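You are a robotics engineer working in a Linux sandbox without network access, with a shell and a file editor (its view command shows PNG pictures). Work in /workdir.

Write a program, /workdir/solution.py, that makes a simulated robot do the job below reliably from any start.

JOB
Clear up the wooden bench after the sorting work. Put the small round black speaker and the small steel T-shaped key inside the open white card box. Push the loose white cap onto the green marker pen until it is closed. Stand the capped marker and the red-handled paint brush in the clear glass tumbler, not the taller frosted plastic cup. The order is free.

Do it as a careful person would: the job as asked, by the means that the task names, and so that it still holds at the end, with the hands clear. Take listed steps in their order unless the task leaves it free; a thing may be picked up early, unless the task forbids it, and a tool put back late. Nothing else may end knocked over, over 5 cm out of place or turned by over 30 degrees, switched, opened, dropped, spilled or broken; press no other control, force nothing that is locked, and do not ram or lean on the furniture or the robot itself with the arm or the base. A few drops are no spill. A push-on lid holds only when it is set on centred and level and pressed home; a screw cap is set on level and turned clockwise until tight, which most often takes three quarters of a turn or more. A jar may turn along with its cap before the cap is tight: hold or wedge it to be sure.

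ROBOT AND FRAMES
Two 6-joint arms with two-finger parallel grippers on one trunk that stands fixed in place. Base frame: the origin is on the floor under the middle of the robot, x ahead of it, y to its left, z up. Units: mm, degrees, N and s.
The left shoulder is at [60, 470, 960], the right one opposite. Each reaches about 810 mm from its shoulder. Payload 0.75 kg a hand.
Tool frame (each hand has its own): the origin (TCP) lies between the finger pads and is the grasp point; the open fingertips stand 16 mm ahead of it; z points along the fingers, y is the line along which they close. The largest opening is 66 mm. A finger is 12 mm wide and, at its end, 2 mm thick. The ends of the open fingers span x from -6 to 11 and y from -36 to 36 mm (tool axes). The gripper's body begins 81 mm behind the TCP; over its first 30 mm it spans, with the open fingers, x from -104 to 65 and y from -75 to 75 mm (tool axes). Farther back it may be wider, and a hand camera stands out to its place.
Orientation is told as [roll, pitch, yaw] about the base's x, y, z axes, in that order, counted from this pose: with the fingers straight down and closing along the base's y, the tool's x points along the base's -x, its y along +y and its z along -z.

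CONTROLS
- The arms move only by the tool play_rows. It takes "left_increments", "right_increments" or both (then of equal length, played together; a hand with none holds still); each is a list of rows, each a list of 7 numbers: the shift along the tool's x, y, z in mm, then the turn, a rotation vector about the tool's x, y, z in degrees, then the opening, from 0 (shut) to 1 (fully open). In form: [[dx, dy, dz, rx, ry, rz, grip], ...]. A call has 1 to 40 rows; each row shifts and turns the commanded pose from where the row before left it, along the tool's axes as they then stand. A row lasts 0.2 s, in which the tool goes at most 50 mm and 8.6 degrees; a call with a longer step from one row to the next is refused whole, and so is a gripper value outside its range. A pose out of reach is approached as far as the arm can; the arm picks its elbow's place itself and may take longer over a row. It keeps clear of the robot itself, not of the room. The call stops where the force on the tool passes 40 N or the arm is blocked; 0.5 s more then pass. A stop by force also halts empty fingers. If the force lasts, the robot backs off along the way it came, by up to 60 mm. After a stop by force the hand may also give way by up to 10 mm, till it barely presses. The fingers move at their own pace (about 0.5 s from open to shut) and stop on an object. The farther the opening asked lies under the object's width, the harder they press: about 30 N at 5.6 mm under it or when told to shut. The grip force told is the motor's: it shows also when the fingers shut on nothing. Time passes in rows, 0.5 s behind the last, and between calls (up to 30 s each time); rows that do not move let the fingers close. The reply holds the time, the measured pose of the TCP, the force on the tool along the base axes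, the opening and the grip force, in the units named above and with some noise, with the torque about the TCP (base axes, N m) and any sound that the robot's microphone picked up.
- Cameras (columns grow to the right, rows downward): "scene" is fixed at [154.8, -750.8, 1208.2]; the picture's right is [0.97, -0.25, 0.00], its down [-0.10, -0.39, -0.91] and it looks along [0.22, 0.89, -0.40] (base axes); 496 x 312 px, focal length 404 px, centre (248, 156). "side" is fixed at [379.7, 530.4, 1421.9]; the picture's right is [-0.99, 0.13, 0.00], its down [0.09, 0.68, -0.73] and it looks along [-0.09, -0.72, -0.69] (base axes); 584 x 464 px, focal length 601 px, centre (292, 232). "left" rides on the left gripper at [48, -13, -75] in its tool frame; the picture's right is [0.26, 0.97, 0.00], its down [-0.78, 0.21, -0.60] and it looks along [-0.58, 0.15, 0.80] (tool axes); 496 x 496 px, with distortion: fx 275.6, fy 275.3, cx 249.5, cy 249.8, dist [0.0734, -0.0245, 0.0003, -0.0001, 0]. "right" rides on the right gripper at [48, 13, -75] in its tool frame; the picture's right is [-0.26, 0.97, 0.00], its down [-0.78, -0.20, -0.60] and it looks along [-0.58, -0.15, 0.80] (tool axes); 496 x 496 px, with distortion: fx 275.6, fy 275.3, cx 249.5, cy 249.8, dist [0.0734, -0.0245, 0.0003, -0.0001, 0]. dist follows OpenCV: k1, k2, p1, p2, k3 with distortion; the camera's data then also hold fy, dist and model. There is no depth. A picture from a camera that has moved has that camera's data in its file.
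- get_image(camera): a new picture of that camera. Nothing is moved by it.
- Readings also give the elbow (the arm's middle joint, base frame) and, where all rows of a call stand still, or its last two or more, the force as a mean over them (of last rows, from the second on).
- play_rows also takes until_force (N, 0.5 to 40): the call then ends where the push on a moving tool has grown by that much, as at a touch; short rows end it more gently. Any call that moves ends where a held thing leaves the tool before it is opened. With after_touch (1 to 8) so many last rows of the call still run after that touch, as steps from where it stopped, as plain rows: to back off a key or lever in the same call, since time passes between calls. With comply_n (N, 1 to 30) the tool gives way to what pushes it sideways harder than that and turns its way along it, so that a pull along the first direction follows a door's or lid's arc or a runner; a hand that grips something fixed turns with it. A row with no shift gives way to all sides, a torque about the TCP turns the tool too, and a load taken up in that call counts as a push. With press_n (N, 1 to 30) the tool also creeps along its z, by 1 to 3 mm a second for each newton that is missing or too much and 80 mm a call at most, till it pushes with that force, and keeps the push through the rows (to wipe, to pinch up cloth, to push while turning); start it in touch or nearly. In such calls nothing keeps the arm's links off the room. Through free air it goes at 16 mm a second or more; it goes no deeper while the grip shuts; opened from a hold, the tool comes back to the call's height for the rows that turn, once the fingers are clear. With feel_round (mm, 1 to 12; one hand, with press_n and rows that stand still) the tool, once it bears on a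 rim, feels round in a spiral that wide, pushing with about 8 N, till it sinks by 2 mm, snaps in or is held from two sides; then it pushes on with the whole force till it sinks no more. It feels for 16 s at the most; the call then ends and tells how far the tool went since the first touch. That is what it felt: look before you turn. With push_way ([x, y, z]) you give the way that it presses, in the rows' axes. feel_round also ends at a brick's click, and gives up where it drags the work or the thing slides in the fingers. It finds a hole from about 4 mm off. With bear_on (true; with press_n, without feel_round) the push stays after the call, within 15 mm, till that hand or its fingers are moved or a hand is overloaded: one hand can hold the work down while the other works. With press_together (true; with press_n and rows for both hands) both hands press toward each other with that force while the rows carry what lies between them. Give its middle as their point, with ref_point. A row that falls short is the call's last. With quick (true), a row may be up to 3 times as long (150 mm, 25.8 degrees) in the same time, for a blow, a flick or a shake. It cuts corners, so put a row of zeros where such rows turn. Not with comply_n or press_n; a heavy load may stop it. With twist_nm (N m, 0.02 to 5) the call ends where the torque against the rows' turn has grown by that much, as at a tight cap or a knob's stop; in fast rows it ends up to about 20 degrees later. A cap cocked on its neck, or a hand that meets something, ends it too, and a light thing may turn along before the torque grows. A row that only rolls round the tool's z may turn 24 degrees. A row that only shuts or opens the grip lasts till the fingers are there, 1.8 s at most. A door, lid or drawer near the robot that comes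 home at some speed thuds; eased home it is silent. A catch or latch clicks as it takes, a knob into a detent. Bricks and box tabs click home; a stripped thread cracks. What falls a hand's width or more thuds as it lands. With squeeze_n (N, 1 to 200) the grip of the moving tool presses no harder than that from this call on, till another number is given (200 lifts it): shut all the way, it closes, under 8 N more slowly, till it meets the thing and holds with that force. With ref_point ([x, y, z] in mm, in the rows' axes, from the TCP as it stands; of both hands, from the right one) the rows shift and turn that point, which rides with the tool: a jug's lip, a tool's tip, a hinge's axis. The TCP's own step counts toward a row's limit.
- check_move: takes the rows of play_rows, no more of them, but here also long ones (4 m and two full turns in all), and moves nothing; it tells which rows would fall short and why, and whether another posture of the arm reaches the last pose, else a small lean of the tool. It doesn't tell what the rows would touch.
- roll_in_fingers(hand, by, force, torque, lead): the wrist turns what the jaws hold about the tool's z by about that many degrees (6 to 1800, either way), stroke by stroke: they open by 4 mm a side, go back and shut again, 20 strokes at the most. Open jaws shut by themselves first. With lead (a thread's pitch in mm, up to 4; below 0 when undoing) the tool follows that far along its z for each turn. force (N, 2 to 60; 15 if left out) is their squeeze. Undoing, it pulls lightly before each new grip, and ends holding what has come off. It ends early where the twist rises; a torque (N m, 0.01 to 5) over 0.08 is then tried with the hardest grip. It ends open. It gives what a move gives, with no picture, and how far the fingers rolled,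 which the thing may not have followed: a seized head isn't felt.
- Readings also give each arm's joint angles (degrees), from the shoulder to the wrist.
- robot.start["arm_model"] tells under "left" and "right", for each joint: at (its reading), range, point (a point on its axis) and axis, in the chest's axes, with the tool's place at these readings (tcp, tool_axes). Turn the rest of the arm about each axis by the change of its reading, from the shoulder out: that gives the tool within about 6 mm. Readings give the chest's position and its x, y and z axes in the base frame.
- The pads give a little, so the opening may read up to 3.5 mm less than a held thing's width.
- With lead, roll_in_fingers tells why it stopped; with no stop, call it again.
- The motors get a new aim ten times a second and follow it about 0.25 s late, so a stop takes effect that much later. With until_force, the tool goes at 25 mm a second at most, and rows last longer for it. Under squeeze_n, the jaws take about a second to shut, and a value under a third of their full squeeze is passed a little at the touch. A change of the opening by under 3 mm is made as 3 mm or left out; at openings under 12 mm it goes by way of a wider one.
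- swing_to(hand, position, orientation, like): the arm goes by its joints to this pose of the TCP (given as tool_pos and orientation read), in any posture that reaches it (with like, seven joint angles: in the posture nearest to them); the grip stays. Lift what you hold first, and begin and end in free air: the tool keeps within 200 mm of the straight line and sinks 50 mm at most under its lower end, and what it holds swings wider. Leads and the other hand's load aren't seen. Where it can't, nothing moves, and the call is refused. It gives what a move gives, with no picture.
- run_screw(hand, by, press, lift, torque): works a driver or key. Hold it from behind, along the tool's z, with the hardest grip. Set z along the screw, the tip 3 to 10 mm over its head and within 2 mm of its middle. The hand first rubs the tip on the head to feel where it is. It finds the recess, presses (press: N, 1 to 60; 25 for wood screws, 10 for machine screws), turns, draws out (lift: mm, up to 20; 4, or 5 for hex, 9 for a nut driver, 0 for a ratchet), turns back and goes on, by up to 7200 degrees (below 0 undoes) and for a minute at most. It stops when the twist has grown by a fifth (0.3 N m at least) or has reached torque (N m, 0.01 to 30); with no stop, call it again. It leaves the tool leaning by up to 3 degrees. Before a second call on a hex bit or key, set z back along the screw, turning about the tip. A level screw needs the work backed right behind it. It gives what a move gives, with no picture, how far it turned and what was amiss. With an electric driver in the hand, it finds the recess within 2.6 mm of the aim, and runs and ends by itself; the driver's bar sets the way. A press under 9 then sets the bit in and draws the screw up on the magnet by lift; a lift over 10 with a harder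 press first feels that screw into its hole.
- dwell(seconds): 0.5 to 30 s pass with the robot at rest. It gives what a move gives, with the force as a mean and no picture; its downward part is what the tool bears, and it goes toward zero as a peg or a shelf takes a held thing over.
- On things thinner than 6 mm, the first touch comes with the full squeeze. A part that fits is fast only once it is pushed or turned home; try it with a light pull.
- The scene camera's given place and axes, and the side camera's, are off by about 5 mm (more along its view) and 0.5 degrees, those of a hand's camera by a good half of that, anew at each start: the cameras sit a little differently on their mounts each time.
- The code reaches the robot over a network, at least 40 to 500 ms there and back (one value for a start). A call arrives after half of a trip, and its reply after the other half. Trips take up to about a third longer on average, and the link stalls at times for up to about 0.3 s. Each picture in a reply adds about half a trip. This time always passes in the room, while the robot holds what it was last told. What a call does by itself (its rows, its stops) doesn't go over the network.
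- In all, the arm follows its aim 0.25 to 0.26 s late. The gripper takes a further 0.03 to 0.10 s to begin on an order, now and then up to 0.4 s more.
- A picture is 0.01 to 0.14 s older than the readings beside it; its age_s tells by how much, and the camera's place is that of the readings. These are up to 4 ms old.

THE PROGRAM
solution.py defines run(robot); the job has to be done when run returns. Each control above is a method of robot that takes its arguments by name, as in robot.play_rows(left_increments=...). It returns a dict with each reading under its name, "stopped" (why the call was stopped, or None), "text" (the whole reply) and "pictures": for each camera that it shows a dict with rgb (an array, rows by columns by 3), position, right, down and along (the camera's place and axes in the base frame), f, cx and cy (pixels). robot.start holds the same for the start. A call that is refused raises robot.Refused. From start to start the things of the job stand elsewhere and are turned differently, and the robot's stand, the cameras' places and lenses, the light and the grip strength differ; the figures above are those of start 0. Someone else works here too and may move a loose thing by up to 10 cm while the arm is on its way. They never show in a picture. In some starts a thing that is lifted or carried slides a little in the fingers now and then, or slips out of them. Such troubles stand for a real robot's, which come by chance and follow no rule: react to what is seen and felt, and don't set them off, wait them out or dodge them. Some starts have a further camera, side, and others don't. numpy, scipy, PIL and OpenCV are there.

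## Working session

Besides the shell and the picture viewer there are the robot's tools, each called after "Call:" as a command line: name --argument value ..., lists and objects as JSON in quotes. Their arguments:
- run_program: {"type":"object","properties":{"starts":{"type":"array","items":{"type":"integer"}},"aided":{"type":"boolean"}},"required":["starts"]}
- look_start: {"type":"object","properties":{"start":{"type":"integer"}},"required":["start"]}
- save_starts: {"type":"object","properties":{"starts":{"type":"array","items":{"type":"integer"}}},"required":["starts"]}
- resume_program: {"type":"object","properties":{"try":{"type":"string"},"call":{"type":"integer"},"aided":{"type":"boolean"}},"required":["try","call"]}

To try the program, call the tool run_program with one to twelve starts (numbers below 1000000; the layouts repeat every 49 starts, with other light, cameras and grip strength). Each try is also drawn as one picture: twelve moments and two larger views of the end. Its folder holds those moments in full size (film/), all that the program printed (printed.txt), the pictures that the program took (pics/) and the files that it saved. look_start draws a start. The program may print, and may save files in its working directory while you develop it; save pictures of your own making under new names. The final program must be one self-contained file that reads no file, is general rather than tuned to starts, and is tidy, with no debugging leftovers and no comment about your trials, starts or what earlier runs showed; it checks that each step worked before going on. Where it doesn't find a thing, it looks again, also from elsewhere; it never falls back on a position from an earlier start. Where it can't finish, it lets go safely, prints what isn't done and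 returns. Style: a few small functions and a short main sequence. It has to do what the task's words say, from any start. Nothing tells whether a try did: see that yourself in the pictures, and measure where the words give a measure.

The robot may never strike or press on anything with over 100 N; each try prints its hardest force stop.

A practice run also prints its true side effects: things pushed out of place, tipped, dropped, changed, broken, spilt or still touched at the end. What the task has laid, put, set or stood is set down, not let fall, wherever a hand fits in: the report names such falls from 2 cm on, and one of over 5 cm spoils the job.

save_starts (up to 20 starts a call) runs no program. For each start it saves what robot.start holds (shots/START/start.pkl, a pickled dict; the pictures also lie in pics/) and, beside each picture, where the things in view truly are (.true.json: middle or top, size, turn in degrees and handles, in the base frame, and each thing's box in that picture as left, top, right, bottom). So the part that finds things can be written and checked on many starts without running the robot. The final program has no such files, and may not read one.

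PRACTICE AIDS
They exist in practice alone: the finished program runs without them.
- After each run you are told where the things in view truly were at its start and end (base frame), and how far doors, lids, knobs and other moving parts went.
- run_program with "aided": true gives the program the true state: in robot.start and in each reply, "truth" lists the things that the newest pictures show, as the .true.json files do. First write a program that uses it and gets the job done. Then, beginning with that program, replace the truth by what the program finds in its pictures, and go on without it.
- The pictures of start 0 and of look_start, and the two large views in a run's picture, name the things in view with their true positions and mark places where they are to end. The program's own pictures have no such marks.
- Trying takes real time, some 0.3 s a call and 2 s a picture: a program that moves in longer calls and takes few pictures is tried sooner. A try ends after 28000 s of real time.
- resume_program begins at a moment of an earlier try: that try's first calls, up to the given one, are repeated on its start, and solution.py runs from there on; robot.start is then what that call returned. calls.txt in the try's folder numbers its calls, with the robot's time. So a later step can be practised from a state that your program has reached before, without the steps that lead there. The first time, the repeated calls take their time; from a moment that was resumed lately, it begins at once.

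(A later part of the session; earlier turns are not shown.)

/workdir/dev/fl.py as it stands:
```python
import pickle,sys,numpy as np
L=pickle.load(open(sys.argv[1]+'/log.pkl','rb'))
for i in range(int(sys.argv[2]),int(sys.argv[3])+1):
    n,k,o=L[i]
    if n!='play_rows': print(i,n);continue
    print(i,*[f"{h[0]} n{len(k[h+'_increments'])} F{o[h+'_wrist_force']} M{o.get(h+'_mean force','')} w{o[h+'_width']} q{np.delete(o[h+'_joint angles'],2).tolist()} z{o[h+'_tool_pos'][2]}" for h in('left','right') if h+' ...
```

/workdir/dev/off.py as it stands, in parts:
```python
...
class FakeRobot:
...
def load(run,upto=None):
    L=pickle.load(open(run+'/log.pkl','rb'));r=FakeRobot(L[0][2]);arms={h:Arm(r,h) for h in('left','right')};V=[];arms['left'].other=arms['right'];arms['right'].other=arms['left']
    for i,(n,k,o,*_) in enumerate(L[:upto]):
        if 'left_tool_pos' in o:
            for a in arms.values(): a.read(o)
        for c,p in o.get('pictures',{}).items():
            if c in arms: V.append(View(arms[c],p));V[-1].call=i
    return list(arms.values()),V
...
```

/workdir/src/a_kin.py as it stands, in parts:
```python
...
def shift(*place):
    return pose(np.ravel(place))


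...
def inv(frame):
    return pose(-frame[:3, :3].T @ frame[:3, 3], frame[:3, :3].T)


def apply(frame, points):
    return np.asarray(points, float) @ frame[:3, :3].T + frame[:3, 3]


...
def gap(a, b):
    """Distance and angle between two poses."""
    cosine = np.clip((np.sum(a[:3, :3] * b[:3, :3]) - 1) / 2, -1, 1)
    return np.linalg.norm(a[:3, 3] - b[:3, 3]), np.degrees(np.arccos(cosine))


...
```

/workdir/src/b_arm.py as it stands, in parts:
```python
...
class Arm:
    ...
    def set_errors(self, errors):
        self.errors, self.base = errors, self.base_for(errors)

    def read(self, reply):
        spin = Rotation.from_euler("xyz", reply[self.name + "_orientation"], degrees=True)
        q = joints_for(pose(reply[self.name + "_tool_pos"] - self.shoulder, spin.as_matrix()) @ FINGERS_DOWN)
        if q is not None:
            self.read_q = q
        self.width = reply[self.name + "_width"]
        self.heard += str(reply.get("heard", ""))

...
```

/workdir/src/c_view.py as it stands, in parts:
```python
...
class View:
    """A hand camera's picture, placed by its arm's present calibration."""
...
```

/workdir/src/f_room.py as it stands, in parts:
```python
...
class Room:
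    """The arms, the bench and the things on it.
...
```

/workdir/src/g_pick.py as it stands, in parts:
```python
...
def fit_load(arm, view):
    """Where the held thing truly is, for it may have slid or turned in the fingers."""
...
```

View /workdir/v/p.png

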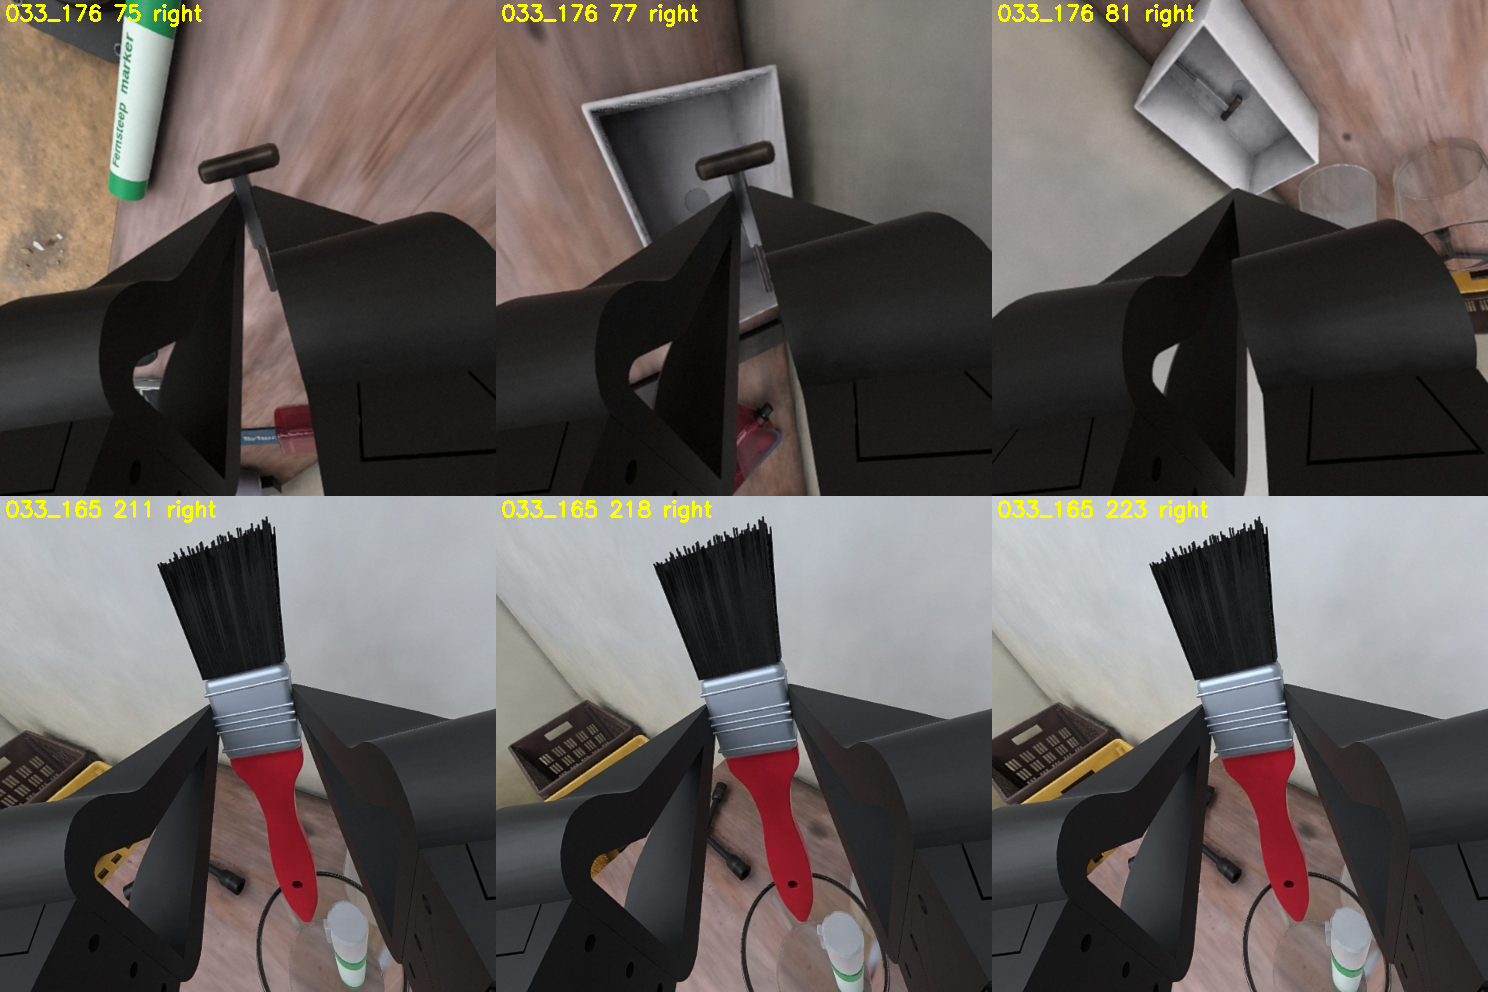

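```bash
cd /workdir; export OMP_NUM_THREADS=1; python3 dev/fl.py runs/033_start165 43 46 | cut -c1-170; cat > dev/t_key2.py <<'E'
exec(open('dev/off.py').read())
def note(*w): LAST[:]=w
LAST=[]
data=[]
for run in sorted(glob.glob('runs/02[678]_start*')+glob.glob('runs/033_*')):
    N=[l.split() for l in open(run+'/notes.txt')]
    if any('TROUBLE' in l and 'key' in l and 'slipped' not in l for l in N): continue
    w=[int(l[0]) for l in N if l[1]=='width'][0];c=[int(l[0]) for l in N if l[1:3]==['load','key']][:2]
    if len(c)<2: continue
    L=pickle.load(open(run+'/log.pkl','rb'));room=Room(FakeRobot(L[0][2]));st,er,room.wall=pickle.load(open(run+'/cal.pkl','rb'))
    for a,e in zip(room.arms,er): a.stand=st;a.set_errors(e)
    name=list(L[c[0]][2]['pictures'])[0];arm=room.arms[name=='right'];arm.read(L[w][2]);at=pickle.load(open(run+'/things.pkl','rb'))['key'][0]
    hold=inv(arm.tool)@at;hold=shift(0,-apply(hold,8*Z)[1],0)@hold
    data.append((run,L[0][2]|{'pictures':{}},st,er,name,hold,[(L[i-1][2]|{'pictures':{}},L[i][2]['pictures'][name]) for i in c]))
pickle.dump(data,open('/tmp/keyhold.pkl','wb'));print(len(data))
E
python3 dev/t_key2.py; cat > dev/t_key3.py <<'E'
exec(open('dev/off.py').read())
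LAST=[]
def note(*w): LAST[:]=w
if os.environ.get('PATCH'): exec(open(os.environ['PATCH']).read())
R=[]
for run,start,st,er,name,hold,shots in pickle.load(open('/tmp/keyhold.pkl','rb')):
    room=Room(FakeRobot(start))
    for a,e in zip(room.arms,er): a.stand=st;a.set_errors(e)
    arm=room.arms[name=='right'];k=arm.load=room['key'];k.hold=hold;row=[]
    for reply,pic in shots:
        for a in room.arms: a.read(reply)
        try: h=inv(arm.tool)@fit_load(arm,View(arm,pic))
        except Trouble: h=k.hold;LAST[:]=[0,0,0]
        row+=[LAST[2],*gap(h,k.hold)];k.hold=h
    R.append(row)
R=np.array(R);print(np.percentile(R,[0,10,50,90,100],axis=0).T.round(2))
E
python3 dev/t_key3.py
```

```text
43 l n34 F[11.3, -5.2, 5.0] M w65.9 q[19.8, -21.9, 111.9, 2.1, 91.0, 23.6] z1060.9  
44 r n40 F[1.8, -0.6, 10.2] M w65.9 q[-29.8, -61.7, 114.6, -17.4, 97.3, 18.6] z1169.6  
45 r n36 F[1.9, -0.4, 6.2] M w65.9 q[-29.8, -61.7, 114.7, -17.3, 97.3, 18.6] z1169.3  
46 r n19 F[-8.3, -4.6, -6.4] M w65.9 q[20.2, -21.6, 112.2, 2.6, 90.0, 20.5] z1058.0  
38
[[ 0.59  0.64  0.74  0.88  0.95]
 [ 0.39  0.87  2.13  6.   11.49]
 [ 0.39  1.    2.23  5.74 30.93]
 [ 0.43  0.58  0.74  0.88  0.91]
 [ 0.61  0.72  2.65  4.96  8.39]
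 [ 0.29  0.59  2.18  9.67 16.2 ]]
```

```bash
cd /workdir; ls; wc -l src/*; cat src/g_pick*
```

```text
dev
grid.py
mk.sh
mkfinal.sh
mont.py
n.sh
old
pics
runs
shots
solution.py
src
start0
sub.py
tab.py
v
  145 src/a_kin.py
  168 src/b_arm.py
  182 src/c_view.py
  106 src/d_things.py
  191 src/e_find.py
  200 src/f_room.py
  411 src/g_pick.py
  219 src/h_mate.py
  118 src/z_main.py
 1740 total
# ---------------------------------------------------------------- finding things

LEAST_SUPPORT = {"marker": 0.6, "capped marker": 0.6, "brush": 0.5, "box": 0.45, "tumbler": 0.55,
                 "cup": 0.33, "speaker": 0.75, "cap": 0.65, "key": 0.58}


def identify(room, thing, chart):
    """Puts the thing where it fits the chart best; tells whether it fits anywhere.

    Once it has been picked up, it may lie across something else, and what the survey showed
    elsewhere can only be a look-alike.
    """
    found = []
    for rest in thing.rests:
        for guess, likeness in chart.candidates(thing, rest):
            views = best_views(chart.views, thing, guess)
            at, support = fit_on_bench(thing, guess, views, 3)
            if thing.taken_from is not None and support < LEAST_SUPPORT[thing.name]:
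                at, support = fit_on_bench(thing, shift(0, 0, 5) @ at, views, 3, tipping=4)
            points = apply(at, thing.samples)
            apart = all(np.mean(other.distance(points) < 6) < 0.25 for other in room.standing([thing]))
            if thing.taken_from is not None and gap(at, thing.taken_from)[0] > 15:
                support -= fit_on_bench(thing, at, best_views(room.survey, thing, at), 1)[1] / 2
            if apart and support > LEAST_SUPPORT[thing.name]:
                found.append((at, likeness * support ** 2))
    note("id", thing.name, [round(float(f[1]), 2) for f in sorted(found, key=lambda pair: -pair[1])[:3]])
    if found:
        room.relocate(thing, best_fit(found)[0])
    return bool(found)


def look_at(room, target, reach, slant, earlier=()):
    """A view of the target by the nearer arm, from another side than the earlier views; or None."""
    arm = min(room.arms, key=lambda arm: np.linalg.norm(arm.base[:3, 3] - target) + 300 * bool(arm.load))
    room.park(arm.other)
    postures = room.viewpoints(arm, target, reach + 70 * bool(arm.load), slant)
    if not postures:
        return None
    eyes = [apply(arm.tool_at(q), CAMERA_PLACE) for q in postures]
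    novelty = cdist(eyes, [view.eye for view in earlier]).min(1) if earlier else 0
    room.travel(arm, postures[np.argmax(novelty - 0.6 * cdist(postures, [arm.q])[:, 0])])
    return room.picture(arm)


def search(room, thing):
    """Looks for a thing around the place where it was last, then all along the bench."""
    rounds = [[[room.wall * across, along, 0] for along in range(-330, 331, 110) for across in (0.25, 0.6)]]
    last = thing.last_pose if thing.pose is None else thing.pose
    if last is not None:
        rounds.insert(0, [[np.clip(last[0, 3] + across, 30, room.wall - 80), last[1, 3] + along, 0]
                          for across, along in ((0, 0), (0, 70), (60, 0), (0, -70), (-60, 0))])
    for targets in rounds:
        views = [look_at(room, target, 230, (0, 25)) for target in targets]
        if identify(room, thing, Chart([view for view in views if view], room.wall)):
            return
    thing.pose, thing.last_pose = None, last
    raise Trouble(f"the {thing.name} is not to be seen")


def is_there(room, thing, view):
    """Whether the view fits the thing near its pose, which it then makes exact; true if out of view."""
    telling = thing.points[thing.points[:, 2] >= thing.rim - 1] if isinstance(thing, Vessel) else thing.points
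    if view.shows(apply(thing.pose, telling)).mean() < 0.2:
        note("unseen", thing.name)
        return True
    fits = [fit_on_bench(thing, thing.pose, [view], spread) for spread in (2, 2, 5, 10)]
    at, support = max(fits, key=lambda pair: pair[1] - 0.005 * gap(pair[0], thing.pose)[0])
    note("look", thing.name, round(support, 2), np.round(gap(at, thing.pose), 1))
    if support > 0.85 * LEAST_SUPPORT[thing.name]:
        room.relocate(thing, at)
    return support > 0.85 * LEAST_SUPPORT[thing.name]


def confirm(room, thing, view):
    if not is_there(room, thing, view):
        search(room, thing)
        raise Trouble(f"the {thing.name} was not where it had been seen")


def fit_load(arm, view):
    """Where the held thing truly is, for it may have slid or turned in the fingers."""
    fits, pads = [], arm.tool @ shift(0, 0, 8)
    for pivot, slid in itertools.product((0, -15, 15, -30, 30), (0, 0, -8, 8, -16, 16)):
        guess = pads @ turn(Y, pivot) @ inv(pads) @ arm.held_at @ shift(0, 0, slid)
        at, support = fit(arm.load, guess, [view], arm.tool, [2, 0.7, 2, 0.7, 4, 0.7])
        fits.append((at, support - 0.004 * sum(gap(at, arm.held_at))))
        if len(fits) >= 2 and best_fit(fits)[1] > 0.75:
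            break
    at, support = best_fit(fits)
    note("load", arm.load.name, round(support, 2), np.round(gap(at, arm.held_at), 1), len(fits))
    if support < 0.3:
        raise Trouble(f"the {arm.load.name} is not made out in the {arm.name} hand")
    return at


def settled(thing, vessel, spread):
    """A pose, drawn at random, in which the thing may have come to rest in the vessel."""
    last = inv(vessel.pose) @ thing.last_pose
    if vessel.name == "tumbler":
        at = lean(RANDOM.uniform(0, 2 * spread)) @ last
    else:
        at = turn(Z, heading_of(last) + 90 + RANDOM.normal(0, 2 * spread)) @ RANDOM.choice(thing.rests)
    place = np.r_[thing.foot(last)[:2] + RANDOM.normal(0, spread, 2), vessel.floor]
    while vessel.room_left(place[None]) < 8:
        place[:2] *= 0.9
    return vessel.pose @ shift(place - thing.foot(at)) @ at


def fit_inside(thing, vessel, views):
    """The pose in the vessel that fits the views best, and how well it does."""
    guesses = [settled(thing, vessel, spread) for spread in np.linspace(2, 20, 40)]
    best = best_fit(fit(thing, at, views, shift(apply(at, thing.centre)), [4, 4, 2, 6, 6, 8]) for at in guesses)
    for _ in range(8):
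        best = best_fit([best, fit(thing, best[0], views, best[0], [3, 3, 3, 4, 4, 15])])
    return best


def look_inside(room, thing, vessel):
    """Looks into the vessel from several sides till the thing is made out there."""
    views, standing = [], vessel.name == "tumbler"
    for _ in range(4):
        view = look_at(room, vessel.middle, 130, (28, 48) if standing else (0, 25), views)
        if view and is_there(room, vessel, view):
            views.append(view)
        if len(views) > standing:
            at, support = fit_inside(thing, vessel, views[-1 - standing:])
            note("inside", thing.name, round(support, 2), thing.foot(inv(vessel.pose) @ at).round(), round(np.degrees(np.arccos(abs(at[2, 2])))))
            if support > 0.7 * LEAST_SUPPORT[thing.name]:
                thing.pose = at
                return


def locate(room, thing, vessel=None):
    """Finds a thing whose place is unknown; it may be in the vessel if it was last near that."""
    if thing.pose is None and not room.holder(thing):
        if vessel and thing.last_pose is not None and np.hypot(*(thing.last_pose - vessel.pose)[:2, 3]) < 100:
            look_inside(room, thing, vessel)
        if thing.pose is None:
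            search(room, thing)
        room.lean_zone.pose = None


# ---------------------------------------------------------------- planning

def cheapest(cost, bounds, what, cramped=None):
    """The values within the bounds at which the cost is least, and that cost."""
    for size in (10, 20):
        found = optimize.differential_evolution(cost, bounds, strategy="randtobest1bin", popsize=size,
                                                maxiter=30, tol=0.02, atol=0.2, polish=False, seed=RANDOM)
        if found.fun < 500:
            note(what, found.x.round(), round(found.fun, 1))
            return found.x, found.fun
    raise Trouble(f"no way to {what}", cramped)


def strain(room, arm, tools, margin, opening=None, touching=()):
    """A cost for these tool poses: near 0 if all are easy and free, over 500 if one cannot be taken."""
    costs = []
    for tool in tools:
        q = arm.joints(tool)
        if q is None:
            return 5000 + np.linalg.norm(apply(tool, -WRIST_TO_TCP * Z) - arm.base[:3, 3])
        excess = np.maximum(JOINT_LOW - q, q - JOINT_HIGH)
        spare = room.clearance(arm, q, opening, ("other arm", *touching)) - margin
        fault = max(-spare, 0) + np.maximum(excess + 3, 0).sum()
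        unease = np.maximum(excess + [0, 10, 18, 60, 20, 45], 0) @ [0, 0.1, 0.2, 0.03, 0.1, 0.03]
        costs.append(500 * (fault > 0) + 5 * fault + unease + 0.08 * max(10 - spare, 0) ** 2)
    return max(costs)


# ---------------------------------------------------------------- picking up

HOVER, PLAY = 75, 24  # how far back a hand waits, and how much wider than the thing it opens
GRIPS = {  # best and farthest place along the thing's z, most sideways lean, its z in the hand if it lies
    "key": (8, 9, 4, None), "speaker": (13.4, 13.6, 4, None), "brush": (27, 38, 8, [0.94, 0, -0.34]),
    "marker": (-14, -15, 15, [-1, 0, 0]), "capped marker": (52, 45, 15, [0.87, 0, -0.5]),
    "cap": (26, 27, 6, [0.79, 0, -0.61])}


def is_lying(at):
    return abs(at[2, 2]) < 0.7


def grip_pose(thing, along, heading, tilt, sideways):
    """A tool pose from which the fingers close on the thing; a lying one sets the heading."""
    if is_lying(thing.pose):
        heading = heading_of(thing.pose) + 180 * (heading > 180)
    tool = (shift(apply(thing.pose, along * Z)) @ turn(Z, heading) @ turn(X, sideways) @ turn(Y, tilt)
            @ FINGERS_DOWN @ shift(-1, 0, -1))
    half = thing.width(along) / 2 + 8
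    tips = apply(tool, list(itertools.product((-6, 11), (-half, half), [FINGERTIPS])))
    sunk = max(0, (0.3 if thing.name == "key" else 2.5) - tips[:, 2].min())
    return tool @ shift(0, 0, sunk / tool[2, 2])


def plan_grip(room, arm, thing, headings=(0, 360), offset=0):
    best, farthest, most, way = GRIPS[thing.name]

    def cost(values):
        along, _, slant, sideways = values
        tool = grip_pose(thing, *values)
        if way and is_lying(thing.pose):
            slant = np.degrees(np.arcsin(thing.pose[:3, 2] @ tool[:3, 2]) - np.arcsin(way[2]))
            slant = abs(slant) + 100 * (way[0] * thing.pose[:3, 2] @ tool[:3, 0] < 0)
        return (strain(room, arm, [tool, tool @ shift(0, 0, -30)], 4, thing.width(along) + PLAY, ("bench", thing))
                + strain(room, arm, [tool @ shift(0, 0, -HOVER)], 0, FULL_OPENING)
                + 0.3 * abs(slant) + 0.3 * abs(sideways) + 0.1 * abs(along - offset - best))

    places = np.sort([best, farthest]) + offset
    return cheapest(cost, [places, headings, (-42, 42), (-most, most)], f"take the {thing.name}", thing)


def reach_for(arm, tool):
    """Lowers the open fingers to the grip and a little beyond, so that they do not stop short."""
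    arm.glide(tool @ shift(0, 0, -14), 15)
    arm.glide(tool @ shift(0, 0, -4), 4)
    arm.settle(tool @ shift(0, 0, -4), 1.2)
    for _ in range(2):
        if (inv(tool) @ arm.tool)[2, 3] < -0.5:
            arm.glide(tool @ shift(0, 0, 2), 3)


def close_on(arm, thing, at, along):
    """Shuts the fingers at that place along the thing; they must stop at about its width."""
    width = thing.width(along)
    arm.grip(0)
    note("width", arm.width, round(width, 1))
    if not 0.8 * width - 2 < arm.width < width + 6:
        arm.glide(arm.tool @ shift(0, 0, -5), 3)
        arm.grip(width + PLAY)
        raise Trouble(f"the fingers missed the {thing.name}")
    hold = inv(arm.tool) @ at
    thing.hold = shift(0, -apply(hold, along * Z)[1], 0) @ hold
    arm.load, arm.failures = thing, 0


def pick(room, arm, thing, values):
    """Looks at the thing from close by, grips it, lifts it and sees how it hangs."""
    room.park(arm.other)
    arm.opening = FULL_OPENING
    room.travel(arm, arm.solve(grip_pose(thing, *values) @ shift(0, 0, -HOVER)))
    confirm(room, thing, room.picture(arm))
    arm.opening = thing.width(values[0]) + PLAY
    reach_for(arm, grip_pose(thing, *values))
    note("at", (inv(grip_pose(thing, *values)) @ arm.tool)[:3, 3].round(1))
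    close_on(arm, thing, thing.pose, values[0])
    thing.pose, thing.taken_from = None, thing.pose
    room.rise(arm)
    thing.hold = inv(arm.tool) @ fit_load(arm, room.picture(arm))


# ---------------------------------------------------------------- pushing a thing out of a tight place

def stroke(thing, heading, behind, length, spin, *tilt):
    """The first and last tool pose of a push through the thing's middle, and how far the thing goes."""
    way = turn(Z, heading)[:3, 0]
    ray = thing.middle * [1, 1, 0] + 3 * Z - np.outer(np.arange(100), way)
    edge = ray[np.nonzero(thing.distance(ray) < 6)[0].max(initial=0)] * [1, 1, 0]
    tool = turn([*tilt, 0]) @ turn(Z, spin) @ FINGERS_DOWN @ shift(0, 0, -FINGERTIPS)
    tool = shift(edge + (1 - apply(tool, FINGER_EDGES)[:, 2].min()) * Z) @ tool
    return shift(-behind * way) @ tool, shift(length * way) @ tool, length * way


def plan_push(room, arm, thing):
    """A stroke that leaves the thing on the bench, clear of the others and nearer to both arms."""
    def cost(values):
        first, last, run = stroke(thing, *values)
        passed = apply(thing.pose, thing.samples) + np.linspace(0.15 * run, run, 8)[:, None]
        near = np.min([other.distance(passed.reshape(-1, 3)) for other in room.standing([thing])], axis=0)
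        depths = np.r_[passed[-1, :, 0], apply(first, FINGERTIPS * Z)[0]]
        fault = max(0, 4 - near.min(), 12 - depths.min(), depths.max() + 15 - room.wall)
        cramp, end = np.maximum(70 - near[-len(thing.samples):], 0).mean(), thing.middle + run
        return (500 * (fault > 0) + 5 * fault + cramp + 0.1 * abs(end[1]) + 0.4 * max(end[0] - 140, 0)
                + 0.2 * np.hypot(*values[4:]) + 0.05 * values[2]
                + strain(room, arm, [first @ shift(0, 0, -HOVER)], 0, FULL_OPENING)
                + strain(room, arm, [first @ shift(0, 0, -30), first], 2, 0, ("bench",))
                + strain(room, arm, [shift(-run / 2) @ last, last], 2, 0, ("bench", thing)))

    bounds = [(0, 360), (0, 15), (20, 100), (0, 360), (-35, 35), (-35, 35)]
    return cheapest(cost, bounds, f"push the {thing.name} clear")[0]


def push_clear(room, arm, thing):
    """Pushes the thing along the bench with shut fingertips, and finds it again."""
    values = plan_push(room, arm, thing)
    room.park(arm.other)
    room.travel(arm, arm.solve(stroke(thing, *values)[0] @ shift(0, 0, -HOVER)))
    confirm(room, thing, room.picture(arm))
    first, last, run = stroke(thing, *values)
    arm.grip(0)
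    reach_for(arm, first)
    thing.last_pose, thing.pose = shift(run) @ thing.pose, None
    arm.glide(last, 4)
    arm.glide(shift(12 * Z - 6 * unit(run)) @ arm.tool, 4)
    room.rise(arm)
    arm.grip(FULL_OPENING)
    search(room, thing)


# ---------------------------------------------------------------- putting down

def release_opening(thing, vessel):
    return thing.width(GRIPS[thing.name][0]) + (20 if vessel.name == "tumbler" else 4 + 2 * (thing.name == "key"))


def put_pose(thing, vessel, fall, x, y, heading, *tilt):
    """The tool pose with the thing fall above the floor and x, y off midway between the walls.

    Gives also the room that the thing and the fingers leave to the walls.
    """
    upright = pose(axes=thing.hold[:3, :3].T) if vessel.name == "tumbler" else FINGERS_DOWN
    spin = turn([*tilt, 0]) @ turn(Z, heading) @ upright
    load = apply(spin @ thing.hold, thing.samples)
    hand = apply(spin, FINGER_EDGES + np.sign(FINGER_EDGES) * [0, release_opening(thing, vessel) / 2, 0])
    points, lowest = np.vstack([load, hand]), load[:, 2].min()
    inside = points[points[:, 2] - lowest < max(vessel.rim - vessel.floor - fall + 1, 16)]
    place = np.r_[[x, y] - (inside.min(0) + inside.max(0))[:2] / 2, vessel.floor + fall - lowest]
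    return vessel.pose @ shift(place) @ spin, vessel.room_left(inside + place)


def way_in(thing, vessel, values, count):
    """Tool poses from clear above the rim down to where the thing is let go."""
    top = max(vessel.rim + 22, 55) - vessel.floor
    return [put_pose(thing, vessel, fall, *values[1:])[0] for fall in np.linspace(top, values[0], count)]


def plan_put(room, arm, vessel):
    thing, standing = arm.load, vessel.name == "tumbler"
    opening = release_opening(thing, vessel)

    def cost(values):
        tools, spare = way_in(thing, vessel, values, 3), put_pose(thing, vessel, *values)[1]
        tilt = np.hypot(*values[4:])
        if standing:
            wish = values[0] + 0.7 * (abs(tilt - 9) + 18 - values[1:3] @ unit(values[:3:-1] * [1, -1]))
        else:
            drop = apply(tools[-1] @ thing.hold, thing.centre)[2] - thing.half.min() - vessel.floor
            wish = 0.04 * drop ** 2 + 0.1 * tilt
        if vessel.name == "bench":
            wish += 0.1 * sum(gap(tools[-1] @ thing.hold, thing.taken_from))
        return (wish + 500 * (spare < 2.5) + max(7 - spare, 0) ** 2 + strain(room, arm, tools[:1], 0, opening)
                + strain(room, arm, tools[1:], 0, opening, ("bench",)))

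    falls, tilt = ((2, 12), 20) if standing else ((3, 36), 42)
    return cheapest(cost, [falls, (-20, 20), (-20, 20), (0, 360), (-tilt, tilt), (-tilt, tilt)],
                    f"put the {thing.name} in the {vessel.name}")


def hover_over(room, arm, vessel):
    """Takes the load over the vessel and looks at both; plans anew while they are not as expected."""
    room.park(arm.other)
    for _ in range(3):
        values = plan_put(room, arm, vessel)[0]
        planned = way_in(arm.load, vessel, values, 2)
        room.travel(arm, arm.solve(planned[0]))
        view = room.picture(arm)
        confirm(room, vessel, view)
        arm.load.hold = inv(arm.tool) @ fit_load(arm, view)
        tool, spare = put_pose(arm.load, vessel, *values)
        in_reach = all(arm.solve(stop) is not None for stop in way_in(arm.load, vessel, values, 3))
        if in_reach and spare > 2 and max(gap(tool, planned[1])) < 12:
            return values
    raise Trouble(f"the {arm.load.name} does not stay put in the hand")


def lower(arm, tools):
    """Goes down through the poses in stages; tells whether nothing was in the way."""
    arm.glide(tools[0], 6)
    for stage in np.array_split(tools[1:], 3):
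        stopped = arm.follow([arm.joints(tool) for tool in stage])
        note("put", (arm.tool - stage[-1])[:3, 3].round(1))
        if stopped or arm.tool[2, 3] > stage[-1][2, 3] + 9:
            return False
    return True


def draw_out(arm, tools):
    """Goes back up through those of the poses that lie above the tool."""
    arm.follow([arm.q] + [arm.joints(tool) for tool in tools[::-1] if tool[2, 3] > arm.tool[2, 3]])


def put(room, arm, vessel):
    """Lowers the load into the vessel, makes sure that it is inside, and lets go."""
    thing = arm.load
    tools = way_in(thing, vessel, hover_over(room, arm, vessel), 16)
    if not (lower(arm, tools) and is_there(room, vessel, room.picture(arm))):
        draw_out(arm, tools)
        raise Trouble(f"the {thing.name} did not go into the {vessel.name}")
    arm.unload()
    arm.grip(max(release_opening(thing, vessel), arm.width + 7))
    if vessel.name == "tumbler":
        room.lean_zone.pose = vessel.pose
        arm.glide(arm.tool @ shift(0, 0, -40), 8)
        arm.glide(shift(0, 0, 235 - arm.tool[2, 3]) @ arm.tool, 15)
    else:
        draw_out(arm, tools)


def lay_down(room, arm):
    """Sets the load down on the bench near where it was taken from."""
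    thing, bench = arm.load, Vessel("bench", [Part(None, 0, 0, 1)], 180, 0, (120, 120))
    bench.pose = shift(max(thing.taken_from[0, 3], 50), thing.taken_from[1, 3], 0)
    room.park(arm.other)
    tools = way_in(thing, bench, plan_put(room, arm, bench)[0], 10)
    room.travel(arm, arm.solve(tools[0]))
    lower(arm, tools)
    arm.unload()
    arm.grip(arm.width + 20)
    room.rise(arm)
```

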